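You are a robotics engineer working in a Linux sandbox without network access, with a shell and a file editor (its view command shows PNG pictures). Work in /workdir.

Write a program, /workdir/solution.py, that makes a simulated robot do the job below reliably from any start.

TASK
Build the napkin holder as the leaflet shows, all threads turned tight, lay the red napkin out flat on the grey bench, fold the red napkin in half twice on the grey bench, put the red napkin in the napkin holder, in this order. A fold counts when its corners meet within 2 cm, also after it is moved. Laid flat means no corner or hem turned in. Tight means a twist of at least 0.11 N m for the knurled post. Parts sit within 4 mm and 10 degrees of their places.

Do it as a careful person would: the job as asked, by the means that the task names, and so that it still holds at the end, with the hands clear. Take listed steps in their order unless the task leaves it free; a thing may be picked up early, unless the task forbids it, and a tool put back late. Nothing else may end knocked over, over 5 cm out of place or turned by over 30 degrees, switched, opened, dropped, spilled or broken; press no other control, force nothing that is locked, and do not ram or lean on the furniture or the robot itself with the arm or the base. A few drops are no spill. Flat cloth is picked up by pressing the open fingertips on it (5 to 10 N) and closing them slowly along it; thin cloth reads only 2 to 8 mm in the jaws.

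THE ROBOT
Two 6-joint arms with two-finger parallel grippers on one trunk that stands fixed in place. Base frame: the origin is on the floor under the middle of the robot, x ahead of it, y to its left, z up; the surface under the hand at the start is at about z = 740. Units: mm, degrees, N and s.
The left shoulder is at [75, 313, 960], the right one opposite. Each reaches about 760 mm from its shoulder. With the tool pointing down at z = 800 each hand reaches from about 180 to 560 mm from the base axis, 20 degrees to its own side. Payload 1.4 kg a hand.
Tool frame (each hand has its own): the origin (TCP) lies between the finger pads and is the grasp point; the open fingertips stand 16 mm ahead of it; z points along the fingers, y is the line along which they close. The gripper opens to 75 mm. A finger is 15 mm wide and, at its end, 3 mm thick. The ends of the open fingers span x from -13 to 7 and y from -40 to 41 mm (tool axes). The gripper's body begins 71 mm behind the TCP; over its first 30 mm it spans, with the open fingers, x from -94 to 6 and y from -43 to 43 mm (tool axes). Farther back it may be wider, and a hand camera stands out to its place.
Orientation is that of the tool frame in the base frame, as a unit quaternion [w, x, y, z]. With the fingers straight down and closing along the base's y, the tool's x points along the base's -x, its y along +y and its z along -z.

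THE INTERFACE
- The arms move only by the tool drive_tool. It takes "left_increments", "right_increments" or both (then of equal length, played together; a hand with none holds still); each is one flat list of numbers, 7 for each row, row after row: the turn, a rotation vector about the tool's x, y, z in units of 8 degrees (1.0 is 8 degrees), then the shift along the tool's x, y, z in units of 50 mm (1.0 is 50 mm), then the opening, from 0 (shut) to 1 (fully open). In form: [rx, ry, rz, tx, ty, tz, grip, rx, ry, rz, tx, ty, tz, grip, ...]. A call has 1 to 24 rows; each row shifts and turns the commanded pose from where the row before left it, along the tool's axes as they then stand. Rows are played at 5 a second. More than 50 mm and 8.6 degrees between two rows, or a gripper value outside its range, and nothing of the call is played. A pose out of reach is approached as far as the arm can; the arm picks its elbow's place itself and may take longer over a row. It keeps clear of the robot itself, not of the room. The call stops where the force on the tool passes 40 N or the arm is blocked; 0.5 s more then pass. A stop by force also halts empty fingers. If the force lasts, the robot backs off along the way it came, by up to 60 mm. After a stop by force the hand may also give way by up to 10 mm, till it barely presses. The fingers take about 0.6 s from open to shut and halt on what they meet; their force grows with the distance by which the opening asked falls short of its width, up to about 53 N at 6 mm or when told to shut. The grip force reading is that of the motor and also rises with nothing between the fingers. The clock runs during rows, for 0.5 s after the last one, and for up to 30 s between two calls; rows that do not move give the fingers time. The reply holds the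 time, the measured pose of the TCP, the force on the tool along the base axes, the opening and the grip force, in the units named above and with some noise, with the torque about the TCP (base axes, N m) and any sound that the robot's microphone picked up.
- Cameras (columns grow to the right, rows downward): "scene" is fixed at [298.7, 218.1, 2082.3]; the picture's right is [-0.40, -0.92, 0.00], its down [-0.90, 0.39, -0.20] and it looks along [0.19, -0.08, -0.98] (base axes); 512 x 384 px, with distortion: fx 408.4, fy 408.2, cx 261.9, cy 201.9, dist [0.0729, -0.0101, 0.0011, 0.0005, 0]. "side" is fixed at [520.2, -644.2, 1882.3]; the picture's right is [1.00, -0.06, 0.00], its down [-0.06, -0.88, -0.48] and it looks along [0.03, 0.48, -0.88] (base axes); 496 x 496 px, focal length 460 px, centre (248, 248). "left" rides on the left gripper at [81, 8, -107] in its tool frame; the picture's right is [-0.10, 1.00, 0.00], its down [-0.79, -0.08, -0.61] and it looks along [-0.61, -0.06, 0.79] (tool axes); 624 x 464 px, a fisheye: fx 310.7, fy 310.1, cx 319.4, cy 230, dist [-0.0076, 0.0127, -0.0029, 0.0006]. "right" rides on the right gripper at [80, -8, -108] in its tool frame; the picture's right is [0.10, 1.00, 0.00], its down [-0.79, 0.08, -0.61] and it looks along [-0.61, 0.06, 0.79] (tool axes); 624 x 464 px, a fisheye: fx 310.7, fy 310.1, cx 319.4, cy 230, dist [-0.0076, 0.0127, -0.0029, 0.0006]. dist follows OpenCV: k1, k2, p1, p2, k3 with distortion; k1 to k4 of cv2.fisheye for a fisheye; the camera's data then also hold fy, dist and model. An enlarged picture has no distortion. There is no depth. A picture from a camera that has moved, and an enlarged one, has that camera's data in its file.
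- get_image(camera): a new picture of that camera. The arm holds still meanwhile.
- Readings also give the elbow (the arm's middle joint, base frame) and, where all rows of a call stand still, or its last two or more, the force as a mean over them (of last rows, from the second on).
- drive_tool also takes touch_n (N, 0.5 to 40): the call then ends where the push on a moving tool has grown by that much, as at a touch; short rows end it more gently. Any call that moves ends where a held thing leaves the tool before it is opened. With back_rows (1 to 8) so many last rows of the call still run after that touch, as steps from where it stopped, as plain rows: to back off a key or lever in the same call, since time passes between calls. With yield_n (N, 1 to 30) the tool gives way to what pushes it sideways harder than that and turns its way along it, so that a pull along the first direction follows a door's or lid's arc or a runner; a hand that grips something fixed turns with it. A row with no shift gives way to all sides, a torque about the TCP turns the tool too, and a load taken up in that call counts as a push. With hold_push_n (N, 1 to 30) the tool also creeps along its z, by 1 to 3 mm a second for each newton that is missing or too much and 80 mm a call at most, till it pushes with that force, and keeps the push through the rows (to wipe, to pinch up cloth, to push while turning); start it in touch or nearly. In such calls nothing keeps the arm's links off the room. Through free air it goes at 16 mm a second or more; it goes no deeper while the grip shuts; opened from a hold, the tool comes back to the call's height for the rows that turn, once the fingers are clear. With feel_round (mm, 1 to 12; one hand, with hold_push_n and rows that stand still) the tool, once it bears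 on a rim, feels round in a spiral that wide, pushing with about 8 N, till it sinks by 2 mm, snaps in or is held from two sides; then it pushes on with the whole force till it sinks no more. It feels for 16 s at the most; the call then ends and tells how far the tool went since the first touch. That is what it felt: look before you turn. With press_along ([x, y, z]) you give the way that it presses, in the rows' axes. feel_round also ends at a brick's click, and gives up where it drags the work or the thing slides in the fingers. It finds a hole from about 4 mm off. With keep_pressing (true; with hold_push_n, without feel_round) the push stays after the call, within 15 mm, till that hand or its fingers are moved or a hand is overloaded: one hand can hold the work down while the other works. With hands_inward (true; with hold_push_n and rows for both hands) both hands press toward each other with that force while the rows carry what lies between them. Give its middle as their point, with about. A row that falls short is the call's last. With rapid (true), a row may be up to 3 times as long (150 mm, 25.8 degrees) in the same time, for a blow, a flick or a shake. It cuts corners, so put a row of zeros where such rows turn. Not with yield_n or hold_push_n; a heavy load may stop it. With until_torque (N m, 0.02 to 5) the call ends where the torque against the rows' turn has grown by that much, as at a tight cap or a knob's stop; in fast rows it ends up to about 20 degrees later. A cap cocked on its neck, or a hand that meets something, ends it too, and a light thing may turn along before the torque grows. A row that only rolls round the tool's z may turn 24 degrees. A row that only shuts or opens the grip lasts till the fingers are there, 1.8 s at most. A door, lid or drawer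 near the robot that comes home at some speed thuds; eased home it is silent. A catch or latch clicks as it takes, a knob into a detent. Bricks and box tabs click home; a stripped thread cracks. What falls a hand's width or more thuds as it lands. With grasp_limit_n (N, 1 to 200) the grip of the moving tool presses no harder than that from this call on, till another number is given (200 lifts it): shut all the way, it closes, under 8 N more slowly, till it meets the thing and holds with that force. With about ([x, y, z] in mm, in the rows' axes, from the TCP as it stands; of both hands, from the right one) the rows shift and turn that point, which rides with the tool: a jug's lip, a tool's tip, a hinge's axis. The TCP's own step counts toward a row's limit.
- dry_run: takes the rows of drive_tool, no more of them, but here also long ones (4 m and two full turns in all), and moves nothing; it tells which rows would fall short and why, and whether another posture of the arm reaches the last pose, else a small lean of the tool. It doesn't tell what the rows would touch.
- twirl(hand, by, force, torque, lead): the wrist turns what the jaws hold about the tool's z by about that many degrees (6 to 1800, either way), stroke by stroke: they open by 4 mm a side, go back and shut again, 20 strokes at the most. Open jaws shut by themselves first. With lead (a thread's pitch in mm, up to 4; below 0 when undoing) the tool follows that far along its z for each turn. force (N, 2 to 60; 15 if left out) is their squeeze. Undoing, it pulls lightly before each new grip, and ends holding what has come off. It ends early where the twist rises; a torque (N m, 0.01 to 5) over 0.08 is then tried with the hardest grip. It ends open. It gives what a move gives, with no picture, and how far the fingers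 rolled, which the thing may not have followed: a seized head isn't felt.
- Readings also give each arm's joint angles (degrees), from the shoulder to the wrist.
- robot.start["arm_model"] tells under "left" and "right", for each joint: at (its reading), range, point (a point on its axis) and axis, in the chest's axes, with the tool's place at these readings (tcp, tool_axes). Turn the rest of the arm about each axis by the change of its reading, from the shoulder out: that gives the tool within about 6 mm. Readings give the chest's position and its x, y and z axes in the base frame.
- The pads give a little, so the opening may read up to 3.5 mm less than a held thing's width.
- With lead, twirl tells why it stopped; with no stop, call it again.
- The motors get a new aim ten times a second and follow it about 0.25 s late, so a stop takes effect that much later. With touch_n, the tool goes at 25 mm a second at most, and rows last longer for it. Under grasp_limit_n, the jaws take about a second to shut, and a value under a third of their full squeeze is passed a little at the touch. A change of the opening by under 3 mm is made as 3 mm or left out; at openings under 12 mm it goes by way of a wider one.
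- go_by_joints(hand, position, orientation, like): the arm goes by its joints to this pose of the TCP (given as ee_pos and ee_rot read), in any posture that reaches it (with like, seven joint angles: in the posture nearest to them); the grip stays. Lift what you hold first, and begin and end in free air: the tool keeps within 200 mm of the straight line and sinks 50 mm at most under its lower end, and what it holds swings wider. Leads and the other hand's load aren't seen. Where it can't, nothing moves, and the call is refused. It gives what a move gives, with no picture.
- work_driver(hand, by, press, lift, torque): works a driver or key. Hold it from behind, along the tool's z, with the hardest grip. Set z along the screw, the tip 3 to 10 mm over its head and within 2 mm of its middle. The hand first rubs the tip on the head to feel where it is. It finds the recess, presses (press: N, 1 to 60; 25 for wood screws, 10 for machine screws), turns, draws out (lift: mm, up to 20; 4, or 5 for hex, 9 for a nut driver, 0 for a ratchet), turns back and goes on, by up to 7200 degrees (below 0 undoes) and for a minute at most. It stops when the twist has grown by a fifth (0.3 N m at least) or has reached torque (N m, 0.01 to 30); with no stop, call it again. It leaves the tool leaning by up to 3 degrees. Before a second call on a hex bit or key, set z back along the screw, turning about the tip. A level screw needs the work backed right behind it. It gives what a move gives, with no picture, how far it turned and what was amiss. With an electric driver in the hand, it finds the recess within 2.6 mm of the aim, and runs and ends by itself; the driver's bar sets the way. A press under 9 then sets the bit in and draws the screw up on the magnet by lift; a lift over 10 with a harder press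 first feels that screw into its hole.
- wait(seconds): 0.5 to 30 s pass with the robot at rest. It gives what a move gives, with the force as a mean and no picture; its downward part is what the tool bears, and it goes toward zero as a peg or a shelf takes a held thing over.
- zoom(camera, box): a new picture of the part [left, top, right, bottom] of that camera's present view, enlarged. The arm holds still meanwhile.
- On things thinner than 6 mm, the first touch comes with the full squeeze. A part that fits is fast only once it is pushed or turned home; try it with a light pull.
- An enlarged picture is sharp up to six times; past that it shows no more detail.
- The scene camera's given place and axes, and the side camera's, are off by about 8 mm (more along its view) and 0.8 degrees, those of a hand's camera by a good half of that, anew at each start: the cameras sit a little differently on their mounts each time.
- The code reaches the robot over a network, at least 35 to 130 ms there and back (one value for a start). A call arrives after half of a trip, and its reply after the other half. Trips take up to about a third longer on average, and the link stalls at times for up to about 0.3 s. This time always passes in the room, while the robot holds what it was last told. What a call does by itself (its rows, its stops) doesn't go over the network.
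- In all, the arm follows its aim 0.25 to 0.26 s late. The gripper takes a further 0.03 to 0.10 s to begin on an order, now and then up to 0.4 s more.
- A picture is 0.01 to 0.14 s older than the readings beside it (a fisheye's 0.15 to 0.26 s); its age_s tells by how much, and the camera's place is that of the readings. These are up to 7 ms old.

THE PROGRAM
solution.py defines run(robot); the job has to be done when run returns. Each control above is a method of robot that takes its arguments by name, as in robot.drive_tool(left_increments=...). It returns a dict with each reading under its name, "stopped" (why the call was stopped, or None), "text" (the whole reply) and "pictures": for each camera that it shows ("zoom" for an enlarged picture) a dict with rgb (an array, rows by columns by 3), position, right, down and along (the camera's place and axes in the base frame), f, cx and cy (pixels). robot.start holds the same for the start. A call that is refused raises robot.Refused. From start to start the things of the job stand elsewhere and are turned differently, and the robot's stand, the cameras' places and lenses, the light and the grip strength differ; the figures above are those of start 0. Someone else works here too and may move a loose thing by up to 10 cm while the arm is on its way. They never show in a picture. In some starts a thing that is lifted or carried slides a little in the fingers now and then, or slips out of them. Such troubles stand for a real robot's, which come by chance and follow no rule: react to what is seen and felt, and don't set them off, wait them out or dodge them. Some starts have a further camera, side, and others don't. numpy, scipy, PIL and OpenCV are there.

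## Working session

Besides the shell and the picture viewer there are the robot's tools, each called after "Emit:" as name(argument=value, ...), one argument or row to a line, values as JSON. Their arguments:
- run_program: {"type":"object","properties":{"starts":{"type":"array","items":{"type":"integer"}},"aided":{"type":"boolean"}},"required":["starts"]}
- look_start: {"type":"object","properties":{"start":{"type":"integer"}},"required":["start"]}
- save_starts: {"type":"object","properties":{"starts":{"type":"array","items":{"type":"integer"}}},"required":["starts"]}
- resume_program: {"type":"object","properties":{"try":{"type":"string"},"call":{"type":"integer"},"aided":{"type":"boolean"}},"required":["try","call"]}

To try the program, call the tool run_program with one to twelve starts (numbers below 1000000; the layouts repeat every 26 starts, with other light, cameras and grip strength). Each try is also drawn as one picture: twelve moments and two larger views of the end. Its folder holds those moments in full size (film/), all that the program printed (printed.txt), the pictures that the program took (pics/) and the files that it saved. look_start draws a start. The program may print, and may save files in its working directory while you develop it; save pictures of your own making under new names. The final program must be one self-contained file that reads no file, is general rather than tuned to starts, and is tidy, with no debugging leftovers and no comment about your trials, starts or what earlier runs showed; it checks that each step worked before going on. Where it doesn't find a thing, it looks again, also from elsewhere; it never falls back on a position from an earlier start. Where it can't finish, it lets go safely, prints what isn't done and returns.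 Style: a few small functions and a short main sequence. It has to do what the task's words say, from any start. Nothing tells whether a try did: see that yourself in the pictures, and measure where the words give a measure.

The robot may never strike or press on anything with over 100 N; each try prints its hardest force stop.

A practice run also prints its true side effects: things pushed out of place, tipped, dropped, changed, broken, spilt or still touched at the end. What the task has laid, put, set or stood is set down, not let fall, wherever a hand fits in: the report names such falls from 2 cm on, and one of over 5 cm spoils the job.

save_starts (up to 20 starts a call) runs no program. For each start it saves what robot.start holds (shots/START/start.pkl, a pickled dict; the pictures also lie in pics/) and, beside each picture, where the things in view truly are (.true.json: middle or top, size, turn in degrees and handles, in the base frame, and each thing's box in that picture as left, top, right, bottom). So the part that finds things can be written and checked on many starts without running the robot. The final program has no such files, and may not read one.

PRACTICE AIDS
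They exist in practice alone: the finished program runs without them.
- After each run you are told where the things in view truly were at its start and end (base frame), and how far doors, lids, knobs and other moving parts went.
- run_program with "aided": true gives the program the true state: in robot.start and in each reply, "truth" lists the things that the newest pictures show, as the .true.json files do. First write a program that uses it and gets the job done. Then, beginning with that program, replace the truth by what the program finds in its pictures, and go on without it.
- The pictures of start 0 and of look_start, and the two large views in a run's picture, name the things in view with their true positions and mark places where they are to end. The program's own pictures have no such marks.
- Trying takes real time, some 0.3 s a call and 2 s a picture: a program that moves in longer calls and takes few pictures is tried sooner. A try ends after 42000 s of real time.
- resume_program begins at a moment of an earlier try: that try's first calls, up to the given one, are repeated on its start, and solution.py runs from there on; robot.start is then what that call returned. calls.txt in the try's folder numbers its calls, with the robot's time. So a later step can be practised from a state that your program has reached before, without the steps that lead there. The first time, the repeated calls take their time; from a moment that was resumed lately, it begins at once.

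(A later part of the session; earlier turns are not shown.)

View /workdir/dev/a.png

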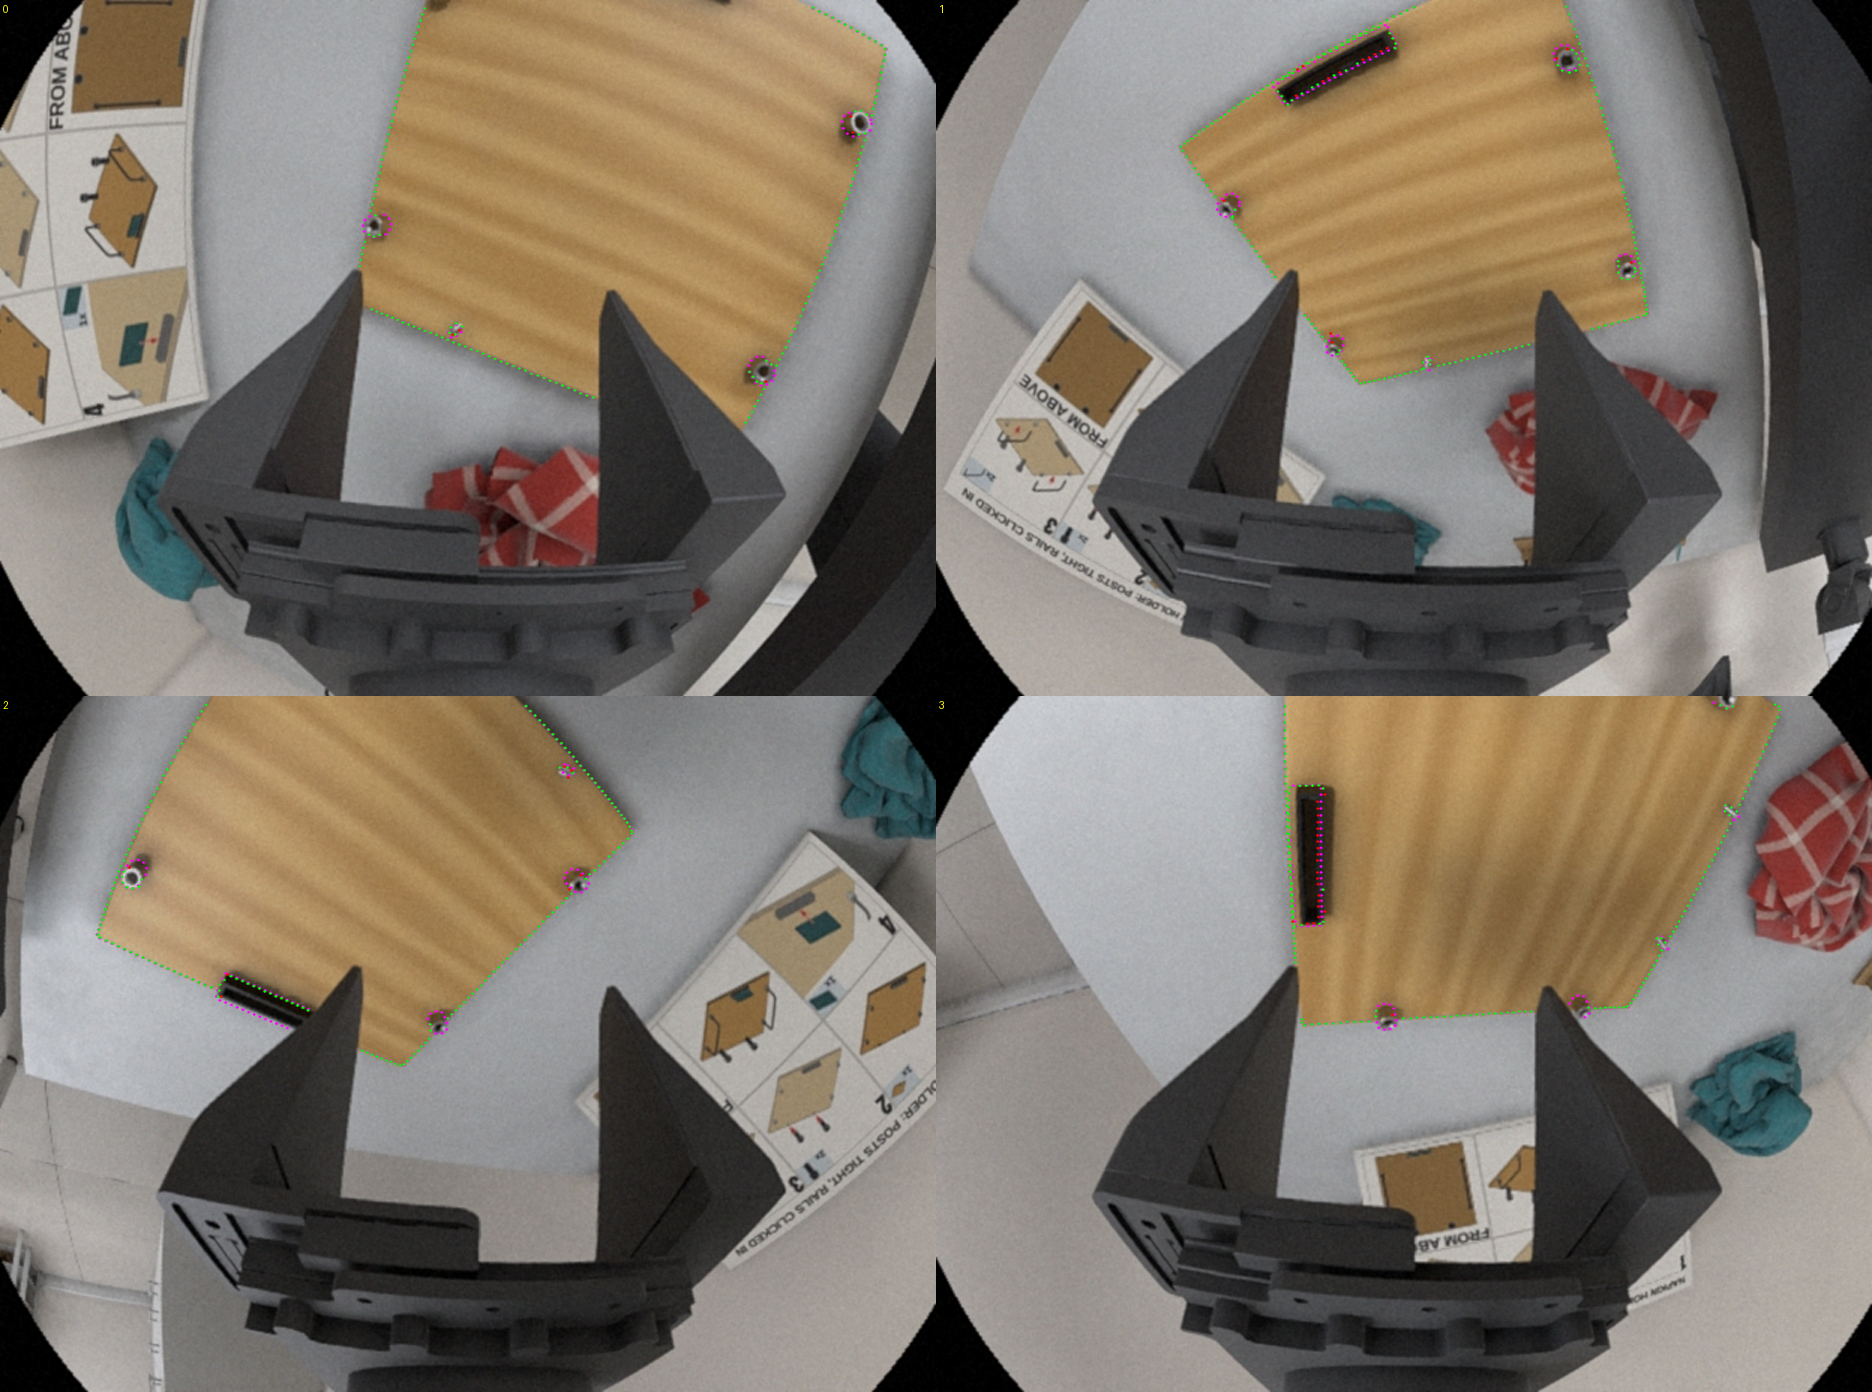

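```bash
cd /workdir/dev; cat > h2.py <<'E'
from holder import *
P=np.array([142,12, 131,81,7,25, 60,131,3,22, 40,-130,7.5,25.])
def shp(P,k): return holder(P)
for rep in range(2):
    out=solve('006_start1',P)+solve('006_start7',P)
    # per-solid association through looks: use nearest outline of same solid
    G=[]
    for u,s,q,rd in out:
        D=np.abs([(s.rays@x.placed(s.relation()).outline()[2].T).max(1) for x in holder(P)]); own=D.argmin(0)
        ss=[]
        for k in (0,7):
            import copy; c=copy.copy(s); c.rays=s.rays[own==k]; c.noise=s.noise[own==k]
            if len(c.rays): ss.append((c,lambda P,k=k:[holder(P)[k]]))
        G.append(([u],ss))
    sig=np.full(len(P),2.);sig[0]=.01
    P=refine_shape(P,sig,G,2)
pickle.dump([(u.value,rd,q) for u,s,q,rd in out],open('poses.pkl','wb'))
E
python3 h2.py; cat > h3.py <<'E'
from util import *
D=pickle.load(open('poses.pkl','rb'))
for d in (D[:22],D[22:]):
    Q=[inverse(-1,rd) for t,rd,q in d]
    def grav(q):
        u,f,w,t=arm_frames(-1,q); r=lambda T,p: (T[:3,:3]@p)@unit([*u[:2,1][::-1]*[1,-1],0])
        e=unit(np.r_[u[1,1],-u[0,1],0]); x=lambda T:at(T)@e
        hand=carry(t,[-44,0,-100])@e
        return np.array([(1.3*(x(f)+x(u))/2+1.2*(x(f)+x(w))/2+1.2*hand-3.7*x(u)),(1.2*(x(f)+x(w))/2+1.2*hand-2.4*x(f)),1.2*(hand-x(w))])/1000
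    for name in('offs','offs+sag','tool','offs+tool','all'):
        def f(x):
            r=[]
            for (t,rd,qq),q in zip(d,Q):
                dq=x[:6].copy()*(name!='tool')
                if name in('offs+sag','all'): dq[1:4]+=x[6:9]*grav(q)
                T=twist([x[9],x[10],0,0,0,x[11]])@forward(-1,q+dq)@twist(x[12:18]*[1,1,1,1,1,1])
                e=untwist(inv(T)@t); r.append(e/[1,1,1,.3,.3,.3])
            pri=x/np.r_[[5]*6,[5]*3,.5,.5,.5,[.7]*3,[.3]*3] if 'tool' not in name and name!='all' else x/np.r_[[5]*6,[5]*3,.5,.5,.5,[8]*3,[5]*3]
            return np.r_[np.ravel(r),pri]
        s=least_squares(f,np.zeros(18),loss='soft_l1'); r=f(s.x)[:len(d)*6].reshape(-1,6)*[1,1,1,.3,.3,.3]
        print(name,s.x,'rms',np.sqrt((r**2).mean(0)),'med',np.median(np.abs(r),0))
E
python3 h3.py
```

```text
mount right 0.9516666666666667 [-0.49  0.28  3.88  0.22  0.02  0.03]
mount right 0.9672131147540983 [-1.62  2.27  4.47 -0.07  0.06  0.19]
med 0.20074172910022975 [ 142.      9.64  131.     81.      7.     25.     60.    131.      3.     22.     39.17 -130.05    6.73   22.58]
med 0.1764962050627062 [ 142.      8.55  131.     81.      7.     25.     60.    131.      3.     22.     39.03 -130.33    6.22   21.41]
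mount right 0.9516666666666667 [-0.49  0.28  3.88  0.22  0.02  0.03]
mount right 0.9672131147540983 [-1.62  2.27  4.47 -0.07  0.06  0.19]
med 0.18606677492134216 [ 142.      8.1   131.     81.      7.     25.     60.    131.      3.     22.     39.03 -130.51    5.99   20.87]
med 0.17520935045535194 [ 142.      8.03  131.     81.      7.     25.     60.    131.      3.     22.     39.04 -130.59    5.9    20.74]
offs [ 5.28 -0.16 -0.12 -5.52  0.47 -1.35  0.   -0.   -0.   -0.15  0.65 -4.51  0.62  0.21 -0.45  0.08  0.28 -0.03] rms [1.02 0.85 0.88 0.17 0.17 0.19] med [0.76 0.4  0.55 0.13 0.09 0.13]
offs+sag [ 5.05 -1.01  0.41 -5.67  0.5  -1.32  0.72 -0.23  2.59 -0.15  0.53 -4.23  0.49  0.08 -0.3   0.06  0.26 -0.02] rms [0.95 0.86 0.7  0.19 0.16 0.18] med [0.74 0.44 0.36 0.12 0.1  0.1 ]
tool [ 0.    0.    0.    0.    0.    0.    0.    0.    0.   -2.81  0.09  0.53 -1.24 -1.24 -8.61  1.55 -3.29 -1.  ] rms [3.17 2.98 3.95 4.11 2.21 1.55] med [2.07 1.41 2.24 3.29 1.9  1.21]
offs+tool [ 5.18 -0.15  0.03 -5.68  0.46 -0.74 -0.    0.    0.   -0.15  0.58 -4.42  0.68 -0.3  -1.27  0.09  0.29 -0.65] rms [0.98 0.86 0.91 0.17 0.17 0.19] med [0.58 0.47 0.53 0.14 0.08 0.13]
all [ 4.96 -1.    0.53 -5.8   0.5  -0.73  0.71 -0.18  1.87 -0.15  0.51 -4.15  0.57 -0.39 -1.04  0.06  0.28 -0.61] rms [0.93 0.86 0.73 0.19 0.15 0.18] med [0.72 0.47 0.34 0.12 0.11 0.1 ]
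offs [-0.34 -0.33  0.83 -1.1  -1.63 -0.44 -0.   -0.    0.   -0.1   0.21 -0.39 -0.08 -0.06 -0.12 -0.05  0.08  0.01] rms [0.92 1.27 0.88 0.17 0.18 0.16] med [0.71 0.62 0.41 0.08 0.12 0.1 ]
offs+sag [-0.36 -0.42  0.64 -1.16 -1.66 -0.47  0.17  0.25  3.89 -0.1   0.23 -0.4  -0.14  0.04  0.16 -0.03  0.05 -0.01] rms [0.76 1.12 0.84 0.19 0.19 0.15] med [0.52 0.73 0.33 0.11 0.15 0.1 ]
tool [ 0.    0.    0.    0.    0.    0.    0.    0.    0.   -2.25  0.14  0.01 -0.02  0.33  1.71 -0.89 -0.75  0.27] rms [1.18 1.62 1.81 0.63 1.07 0.23] med [0.81 0.86 0.98 0.46 0.6  0.17]
offs+tool [-0.36 -0.34  0.89 -1.16 -1.63 -0.25 -0.   -0.    0.   -0.09  0.2  -0.36 -0.12 -0.23 -0.33 -0.06  0.08 -0.18] rms [0.91 1.26 0.9  0.17 0.18 0.16] med [0.69 0.6  0.4  0.08 0.13 0.1 ]
all [-0.34 -0.44  0.63 -1.11 -1.66 -0.26  0.17  0.17  4.26 -0.1   0.24 -0.42 -0.16 -0.11  0.46 -0.03  0.06 -0.22] rms [0.78 1.12 0.81 0.19 0.19 0.15] med [0.53 0.7  0.34 0.11 0.16 0.1 ]
```

```bash
cd /workdir/dev; sed -i 's/twist(\[x\[9\],x\[10\],0,0,0,x\[11\]\])/twist([*x[18:21],0,0,x[11]])/; s/np.zeros(18)/np.zeros(21)/; s/\[.7\]\*3,\[.3\]\*3\]/[.7]*3,[.3]*3,[20]*3]/; s/\[8\]\*3,\[5\]\*3\]/[8]*3,[5]*3,[20]*3]/' h3.py; sed -i "s/for name in('offs','offs+sag','tool','offs+tool','all')/for name in('offs','offs+sag','all')/; s/print(name,s.x,/print(name,s.x[:6],s.x[6:9],s.x[11],s.x[12:18],s.x[18:],'\\\\n   ',/" h3.py; python3 h3.py; python3 - <<'E'
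from util import *
D=pickle.load(open('poses.pkl','rb'))
print(readpose(shot(1),'right'))
E
```

```text
offs [ 0.53 -0.07 -0.1  -5.66  0.41 -1.61] [ 0. -0.  0.] -0.046354006127213784 [ 0.56  0.21 -0.23  0.04  0.27 -0.03] [-24.38  -1.2    0.69] 
    rms [1.08 0.79 0.82 0.18 0.14 0.19] med [0.72 0.36 0.46 0.14 0.08 0.12]
offs+sag [ 0.63 -1.08  0.29 -5.29  0.45 -1.53] [ 0.73 -0.79  3.12] -0.04404621043402441 [ 0.44  0.09 -0.34  0.03  0.27 -0.02] [-22.72  -1.49  -2.05] 
    rms [0.96 0.79 0.7  0.19 0.13 0.18] med [0.53 0.55 0.33 0.15 0.09 0.11]
all [ 0.64 -1.18  0.45 -5.29  0.46 -0.84] [ 0.77 -0.91  2.49] -0.04324048231118186 [ 0.48 -0.47 -1.4   0.03  0.28 -0.7 ] [-21.95  -1.55  -2.96] 
    rms [0.91 0.77 0.72 0.19 0.12 0.17] med [0.58 0.53 0.41 0.14 0.08 0.11]
offs [-0.79 -0.58  0.04 -0.08 -1.65 -0.5 ] [-0. -0.  0.] -0.015218457047555206 [-0.3   0.05 -0.9  -0.06  0.08 -0.01] [-2.28  0.04 -5.31] 
    rms [0.68 1.13 0.68 0.17 0.17 0.16] med [0.5  0.9  0.36 0.09 0.12 0.1 ]
offs+sag [-0.82 -1.16  0.62  0.11 -1.66 -0.53] [ 0.56 -1.55  6.45] -0.012855523874997226 [-0.42  0.03 -0.64 -0.03  0.07 -0.01] [-1.51  0.22 -6.85] 
    rms [0.56 0.96 0.49 0.18 0.16 0.15] med [0.36 0.85 0.28 0.1  0.13 0.11]
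all [-0.79 -1.44  0.88  0.15 -1.66 -0.29] [ 0.71 -1.72  5.67] -0.008955532681327757 [-0.71 -0.24 -2.26 -0.04  0.08 -0.22] [-0.4   0.23 -8.52] 
    rms [0.56 0.92 0.49 0.18 0.16 0.15] med [0.33 0.72 0.28 0.07 0.11 0.11]
[[  -1.     -0.     -0.02  300.8 ]
 [  -0.      1.     -0.01 -136.7 ]
 [   0.02   -0.01   -1.    991.7 ]
 [   0.      0.      0.      1.  ]]
```

```bash
cd /workdir
cd dev; cat > coarse.py <<'E'
from util import *
CELL=5.0; X0,Y0=-300,-1300; NX,NY=320,440
def plan_view(view,z):
    gx,gy=np.meshgrid(X0+CELL*np.arange(NX),Y0+CELL*np.arange(NY),indexing='ij')
    px=view.project(np.dstack([gx,gy,gx*0+z])); return sample(view.rgb,px),view.inside(px)
if __name__=='__main__':
  out=[]
  for i in (3,4,7,10,18,19,23,16):
    v=View(shot(i)['pictures']['scene']); im,ok=plan_view(v,740)
    l=np.log(cv2.GaussianBlur(im.astype(np.float32),(0,0),1)+20); w=l[...,0]-l[...,2]; w-=np.median(w[130:200,200:300])
    out+=[np.vstack([im,cv2.cvtColor(np.clip(128+w*900,0,255).astype(np.uint8),cv2.COLOR_GRAY2RGB)])]
  mont(out,'a.png',4)
  for i in (6,11):
    v=View(shot(i)['pictures']['scene']); 
    px={6:[[190,66],[190,310],[118,310]],11:[[145,73],[145,330]]}[i]
    print(v.on_level(px,919))
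E
python3 coarse.py
```

```text
[[ 192.31  400.01  919.  ]
 [ 190.64 -424.72  919.  ]
 [ -46.48 -419.04  919.  ]]
[[ 208.39  421.52  919.  ]
 [ 201.51 -551.02  919.  ]]
```

View /workdir/dev/a.png

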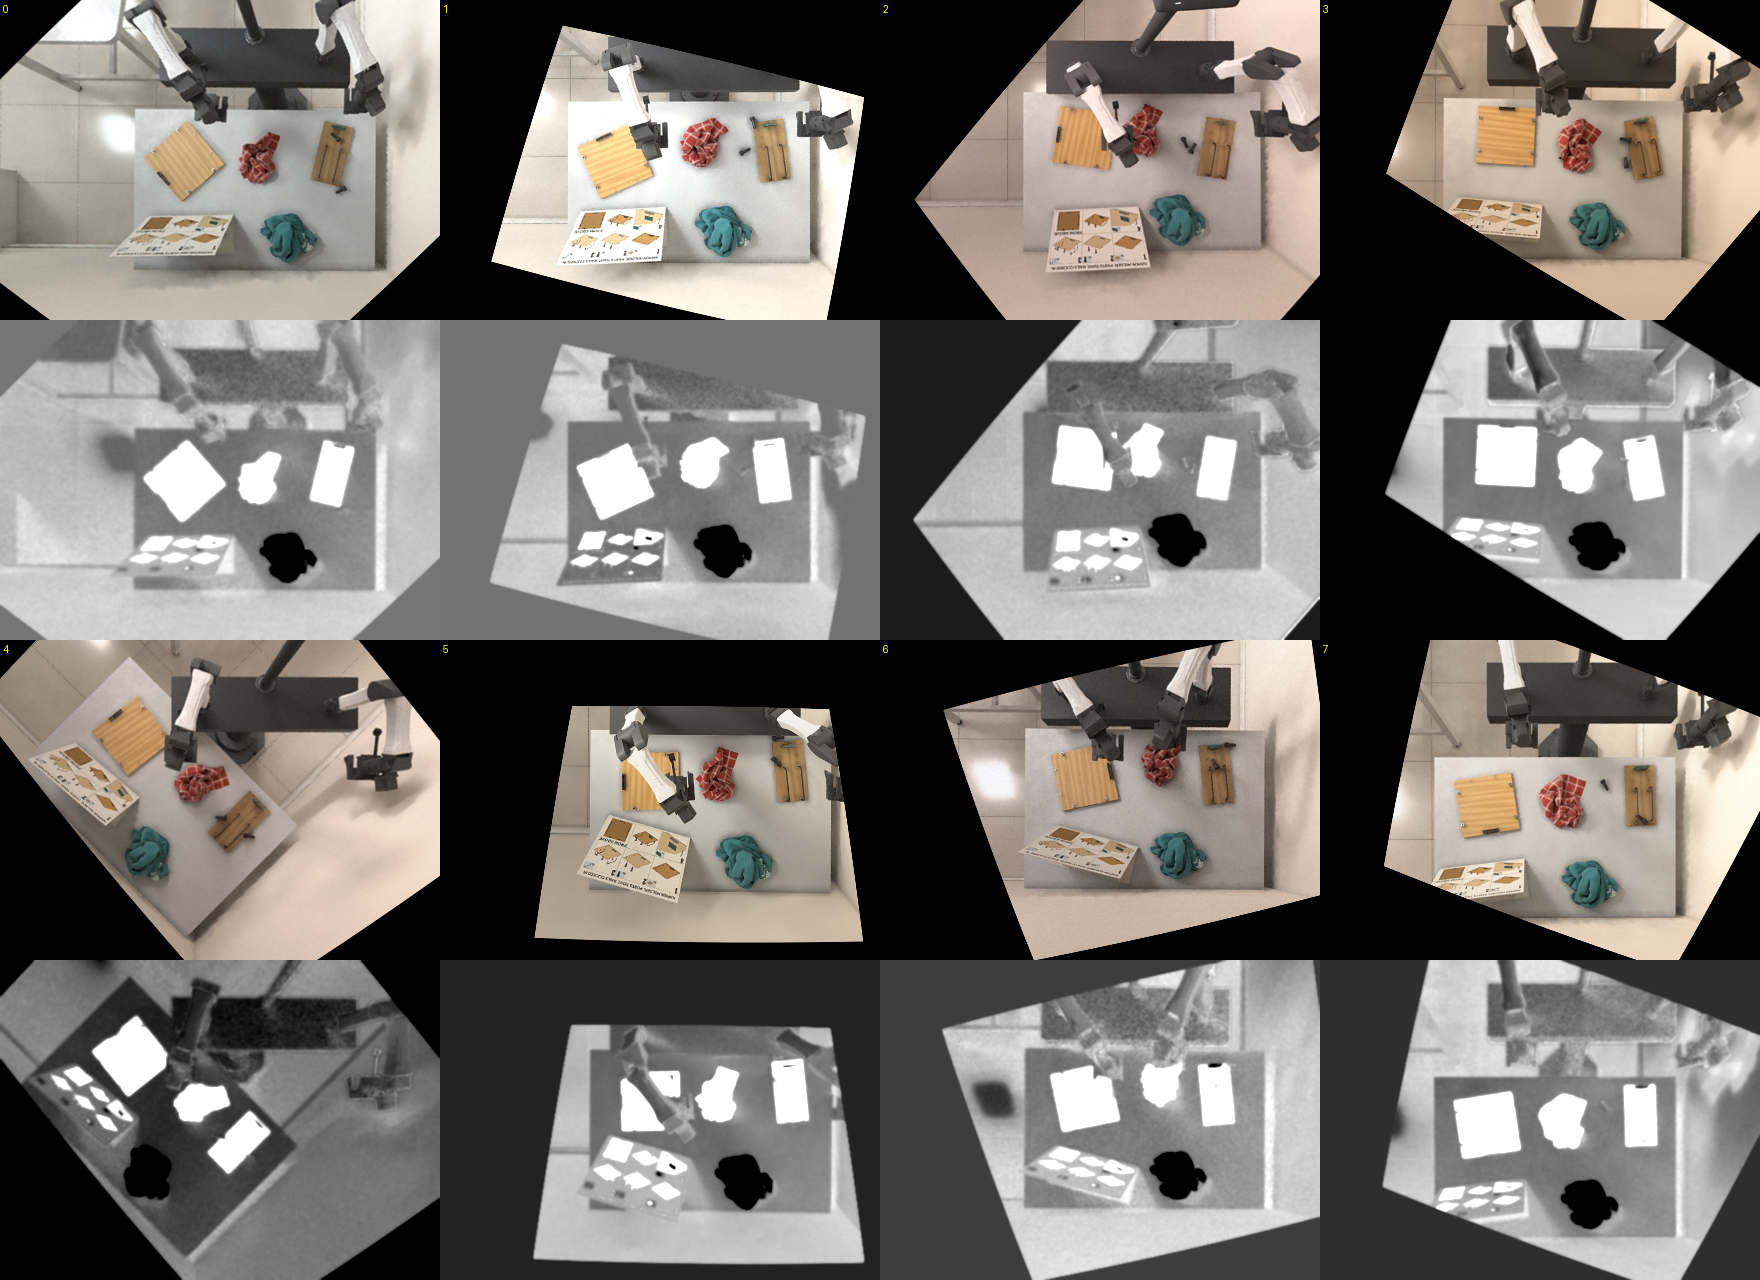

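```bash
cd /workdir && cat >> src/a_zshapes.py <<'E'


BENCH_SIZE = np.array([790.0, 1190.0])
HOLDER_HALF, HOLDER_TOP = 142.0, 8.0
BOARD_HALF, BOARD_TOP = np.array([75.0, 150.0]), 9.0
SOCKET_X, SOCKET_Y, SOCKET_TOP = 131.0, 81.0, 25.0
STUD_X, STUD_Y, STUD_TOP = 60.0, 131.0, 22.0
SLOT_Y, SLOT_TOP = -130.5, 21.0

HOLDER = ([Solid(box((-HOLDER_HALF, HOLDER_HALF), (-HOLDER_HALF, HOLDER_HALF), (0, HOLDER_TOP)), "wood", hides=False),
           Solid(box((-39, 39), (SLOT_Y - 6, SLOT_Y + 6), (HOLDER_TOP, SLOT_TOP)), "dark")]
          + [Solid(rod((x, y, HOLDER_TOP), (x, y, SOCKET_TOP), 8, 8))
             for x in (-SOCKET_X, SOCKET_X) for y in (-SOCKET_Y, SOCKET_Y)])
BOARD = [Solid(box((-BOARD_HALF[0], BOARD_HALF[0]), (-BOARD_HALF[1], BOARD_HALF[1]), (0, BOARD_TOP)), "wood", hides=False)]
BOARD += [Solid(rod((x, y, BOARD_TOP), (x, y, 31), 9, 8)) for x in (-35, 35) for y in (-22, 140)]


class Block:
    """An obstacle: a box about a pose, grown by a radius."""

    def __init__(self, centre, half, radius=0.0):
        self.back, self.half, self.radius = inv(centre), np.asarray(half, float), radius
        self.centre, self.reach = at(centre), norm(self.half) + radius

    def distance(self, points):
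        over = np.abs(carry(self.back, points)) - self.half
        return norm(np.maximum(over, 0)) + np.minimum(over.max(-1), 0) - self.radius


def capsule(a, b, radius):
    a, b = np.asarray(a, float), np.asarray(b, float)
    return Block(frame((a + b) / 2, b - a, np.eye(3)[np.abs(b - a).argmin()]), (0, 0, norm(b - a) / 2), radius)


def hand_balls(width):
    """Balls (centre, radius) that cover the hand and wrist, in the tool's frame."""
    balls = []
    for z, low, thick in ((14, -5, 3), (7, -9, 4.5), (0, -14, 5.5), (-10, -22, 7.5), (-20, -30, 11.5),
                          (-32, -40, 16), (-46, -56, 22), (-60, -92, 25)):
        radius = thick / 2
        for x in np.linspace(low + radius, 7 - radius, int((7 - low) / max(thick, 7)) + 2):
            balls += [(x, s * (width / 2 + radius), z, radius) for s in (1, -1)]
    balls += [(x, y, -84, 17) for x in (-76, -44, -12) for y in (-30, 0, 30)]
    balls += [(-44, 0, z, 34) for z in (-115, -145)] + [(-44, 0, -180, 46), (-44, 0, -225, 50)]
    balls += [(x, 0, -120, 10) for x in (10, 30, 50, 70)] + [(90, 0, -118, 28)]
    return np.array(balls)
E
cat > src/b_robot.py <<'E'


# ---------------------------------------------------------------- moving the arms

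JAW_SPAN = 75.0


class Hand:
    """One arm. Poses are true ones: the motors' readings corrected by `offsets` and `base`."""

    def __init__(self, rig, name, side):
        self.rig, self.name, self.side = rig, name, side
        self.offsets, self.base = np.zeros(6), np.zeros(3)
        self.update(rig.robot.start)
        self.command = self.read.copy()
        self.opening = self.width
        self.mount = inv(self.read) @ View(rig.robot.start["pictures"][name]).pose
        self.part = self.grasp = None

    def update(self, reply):
        w, x, y, z = reply[self.name + "_ee_rot"]
        self.read = pose(reply[self.name + "_ee_pos"], Rotation.from_quat([x, y, z, w]).as_matrix())
        self.width = reply[self.name + "_grip_width"]
        self.force = np.array(reply.get(self.name + "_mean force", reply[self.name + "_wrist_force"]))

    def motor_joints(self, read):
        q = inverse(self.side, read)
        if np.isnan(q).any():
            q = inverse(self.side, moved(read, 3 * unit(shoulder(self.side) - at(read)) * [1, 1, 0]))
        return q

    def true(self, read):
        return moved(forward(self.side, self.motor_joints(read) + self.offsets), self.base)

    def joints(self, tools):
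        """Motor angles for one or many true poses."""
        tools = np.array(tools)
        tools[..., :3, 3] -= self.base
        return inverse(self.side, tools) - self.offsets

    def slack(self, tools):
        return joint_slack(self.joints(tools))

    @property
    def pose(self):
        return self.true(self.read)

    @property
    def aim(self):
        return self.true(self.command)

    def line(self, goal, step=45.0, start=None):
        """Poses along the straight way to the goal."""
        start = self.aim if start is None else start
        length, angle = apart(start, goal)
        count = int(max(1, np.ceil(length / step), np.ceil(angle / 7.5)))
        return [blend(start, goal, (i + 1) / count) for i in range(count)]

    def arc(self, goal, start=None):
        """Poses along the way on which all joints turn evenly."""
        start = self.aim if start is None else start
        q0, q1 = self.joints(start), self.joints(goal)
        count = max(2, int(np.abs(q1 - q0).max() / 7))
        while True:
            path = [moved(forward(self.side, q + self.offsets), self.base) for q in np.linspace(q0, q1, count + 1)]
            steps = np.array([apart(a, b) for a, b in zip(path, path[1:])]).max(0) / [45, 7.5]
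            if steps.max() <= 1:
                return path[1:]
            count = max(count + 1, int(count * steps.max()))

    def rows(self, path):
        """Turn (pose, opening) pairs into increments, and advance the commanded pose."""
        out = []
        for goal, opening in path:
            q = self.joints(goal)
            if not joint_slack(q) > -6:
                raise Failed(f"the {self.name} hand cannot reach {at(goal).round()}")
            command = forward(self.side, q)
            step = untwist(inv(self.command) @ command)
            out += [*(step[3:] / 8), *(step[:3] / 50), np.clip(opening / JAW_SPAN, 0, 1)]
            self.command, self.opening = command, opening
        return [float(v) for v in out]

    def follow(self, poses, opening=None, **options):
        opening = self.opening if opening is None else opening
        return self.rig.drive({self: [(p, opening) for p in poses]}, **options)

    def go(self, goal, step=45.0, opening=None, **options):
        return self.follow(self.line(goal, step), opening, **options)

    def nudge(self, by, step=45.0, **options):
        return self.go(moved(self.aim, by), step, **options)

    def jaws(self, opening, **options):
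        """Set the opening and give the fingers time."""
        self.follow([self.aim] * 2, opening, **options)
        return self.width

    def settle(self, goal, within=1.0, tries=5):
        return self.rig.settle({self: goal}, within, tries)

    def corrected(self, goal, gain=0.8):
        """The aim that should bring the soft joints from where they rest to the goal."""
        q = self.joints(self.aim) + gain * (self.joints(goal) - self.joints(self.pose))
        aim = moved(forward(self.side, q + self.offsets), self.base) if joint_slack(q) > -6 else goal
        return aim if apart(aim, goal)[0] < 18 else goal

    def picture(self):
        return self.mounted(self.rig.picture(self.name))

    def mounted(self, view):
        view.hand, view.tool, view.width = self, self.pose, self.width
        view.pose = view.tool @ self.mount
        return view


class Rig:
    """The robot with both hands and its cameras."""

    def __init__(self, robot):
        self.robot = robot
        self.left, self.right = Hand(self, "left", 1), Hand(self, "right", -1)
        self.hands = (self.left, self.right)
        self.scene_pose = View(robot.start["pictures"]["scene"]).pose

    def other(self, hand):
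        return self.left if hand is self.right else self.right

    def update(self, reply):
        for hand in self.hands:
            hand.update(reply)
        return reply

    def drive(self, paths, **options):
        count = max(len(path) for path in paths.values())
        paths = {hand: path + path[-1:] * (count - len(path)) for hand, path in paths.items()}
        for first in range(0, count, 24):
            rows = {hand.name + "_increments": hand.rows(path[first:first + 24]) for hand, path in paths.items()}
            reply = self.update(self.robot.drive_tool(**rows, **options))
            if reply["stopped"]:
                for hand in paths:
                    hand.command = hand.read.copy()
                break
        return reply

    def settle(self, goals, within=1.0, tries=5):
        """Correct the aims till the hands rest at their goals."""
        for _ in range(tries):
            off = {hand: goal for hand, goal in goals.items()
                   if np.any(np.array(apart(hand.pose, goal)) > [within, 0.5 * within])}
            if not off:
                break
            self.drive({hand: [(p, hand.opening) for p in hand.line(hand.corrected(goal))] for hand, goal in off.items()})

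    def picture(self, camera):
        return View(self.robot.get_image(camera=camera)["pictures"][camera])

    def overview(self):
        view = self.picture("scene")
        view.pose = self.scene_pose
        return view

    def zoom(self, view, camera, points, least=80):
        """An enlarged picture of the part of a view that holds the points."""
        pixels = np.clip(view.project(points), 0, view.size)
        half = np.maximum(np.ptp(pixels, axis=0) / 2 + 6, least / 2 * view.size / view.size.max())
        half = np.minimum(half, view.size / 2)
        middle = np.clip((pixels.min(0) + pixels.max(0)) / 2, half, view.size - half)
        corners = [int(round(v)) for v in np.r_[middle - half, middle + half]]
        near = View(self.robot.zoom(camera=camera, box=corners)["pictures"]["zoom"])
        near.pose = view.pose @ inv(view.given) @ near.given
        near.hand, near.tool, near.width = view.hand, view.tool, view.width
        return near
E
python3 - <<'E'
p='/workdir/src/a_geometry.py'; s=open(p).read()
a=s.index('def slack(side'); b=s.index('# ---------------------------------------------------------------- pictures')
s=s[:a]+'''def joint_slack(q):
    """Degrees left to the nearest joint stop or the stretched elbow; negative where out of reach."""
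    room = np.minimum(q - JOINT_LOW, JOINT_HIGH - q)
    room[..., 2] = np.minimum(room[..., 2], (q[..., 2] - FOREARM_CRANK - 8) / 2)
    return np.nan_to_num(room.min(-1), nan=-99.0)


'''+s[b:]
s=s.replace('''self.pose = pose(data["position"]''','''self.pose = self.given = pose(data["position"]''')
s=s.replace("        self.tones = {}\n","        self.tones = {}\n        self.hand = self.tool = self.width = None\n")
open(p,'w').write(s)
p='/workdir/src/a_vision.py'; s=open(p).read()
s=s.replace('''            steps -= np.linalg.solve((slopes * weight) @ slopes.T + np.eye(len(steps)), (slopes * weight) @ misses + steps)
            for unknown, step in zip(unknowns, steps.reshape(-1, 6)):
                unknown.step = step
''','''            spread = np.linalg.inv((slopes * weight) @ slopes.T + np.eye(len(steps)))
            steps -= spread @ ((slopes * weight) @ misses + steps)
            for i, unknown in enumerate(unknowns):
                own = slice(6 * i, 6 * i + 6)
                unknown.step, unknown.covariance = steps[own], spread[own, own] * np.outer(unknown.spread, unknown.spread)
''')
open(p,'w').write(s)
E
grep -l "slack(" dev/*.py tests/*.py; cat > dev/zoomcheck.py <<'E'
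from util import *
for f in ('010','011','012'):
    print(open(f'../runs/003_start0/pics/{f}_zoom.json').read())
print(open('../runs/003_start0/pics/000_left.json').read())
E
cd dev; python3 zoomcheck.py
```

```text
dev/lib.py
tests/calib.py
{"position": [159.6, 497.2, 1066.0], "right": [0.0931, 0.9957, 0.008], "down": [0.7933, -0.079, 0.6037], "along": [0.6017, -0.0499, -0.7971], "f": 864.8, "cx": 441.2, "cy": 278.0, "age_s": 0.22}
{"position": [159.6, 497.2, 1066.0], "right": [0.0931, 0.9957, 0.008], "down": [0.7933, -0.079, 0.6037], "along": [0.6017, -0.0499, -0.7971], "f": 2327.8, "cx": 385.1, "cy": 659.2, "age_s": 0.227}
{"position": [187.6, -66.2, 1093.6], "right": [-0.0995, 0.995, -0.0015], "down": [0.7843, 0.0794, 0.6153], "along": [0.6124, 0.0601, -0.7883], "f": 1283.8, "cx": 1245.5, "cy": 365.7, "age_s": 0.249}
{"position": [159.6, 497.2, 1066.0], "right": [0.093, 0.9957, 0.0078], "down": [0.7931, -0.0788, 0.6039], "along": [0.6019, -0.05, -0.797], "f": 310.7, "cx": 319.4, "cy": 230.0, "fy": 310.1, "dist": [-0.0076, 0.0127, -0.0029, 0.0006], "model": "fisheye", "age_s": 0.232}
```

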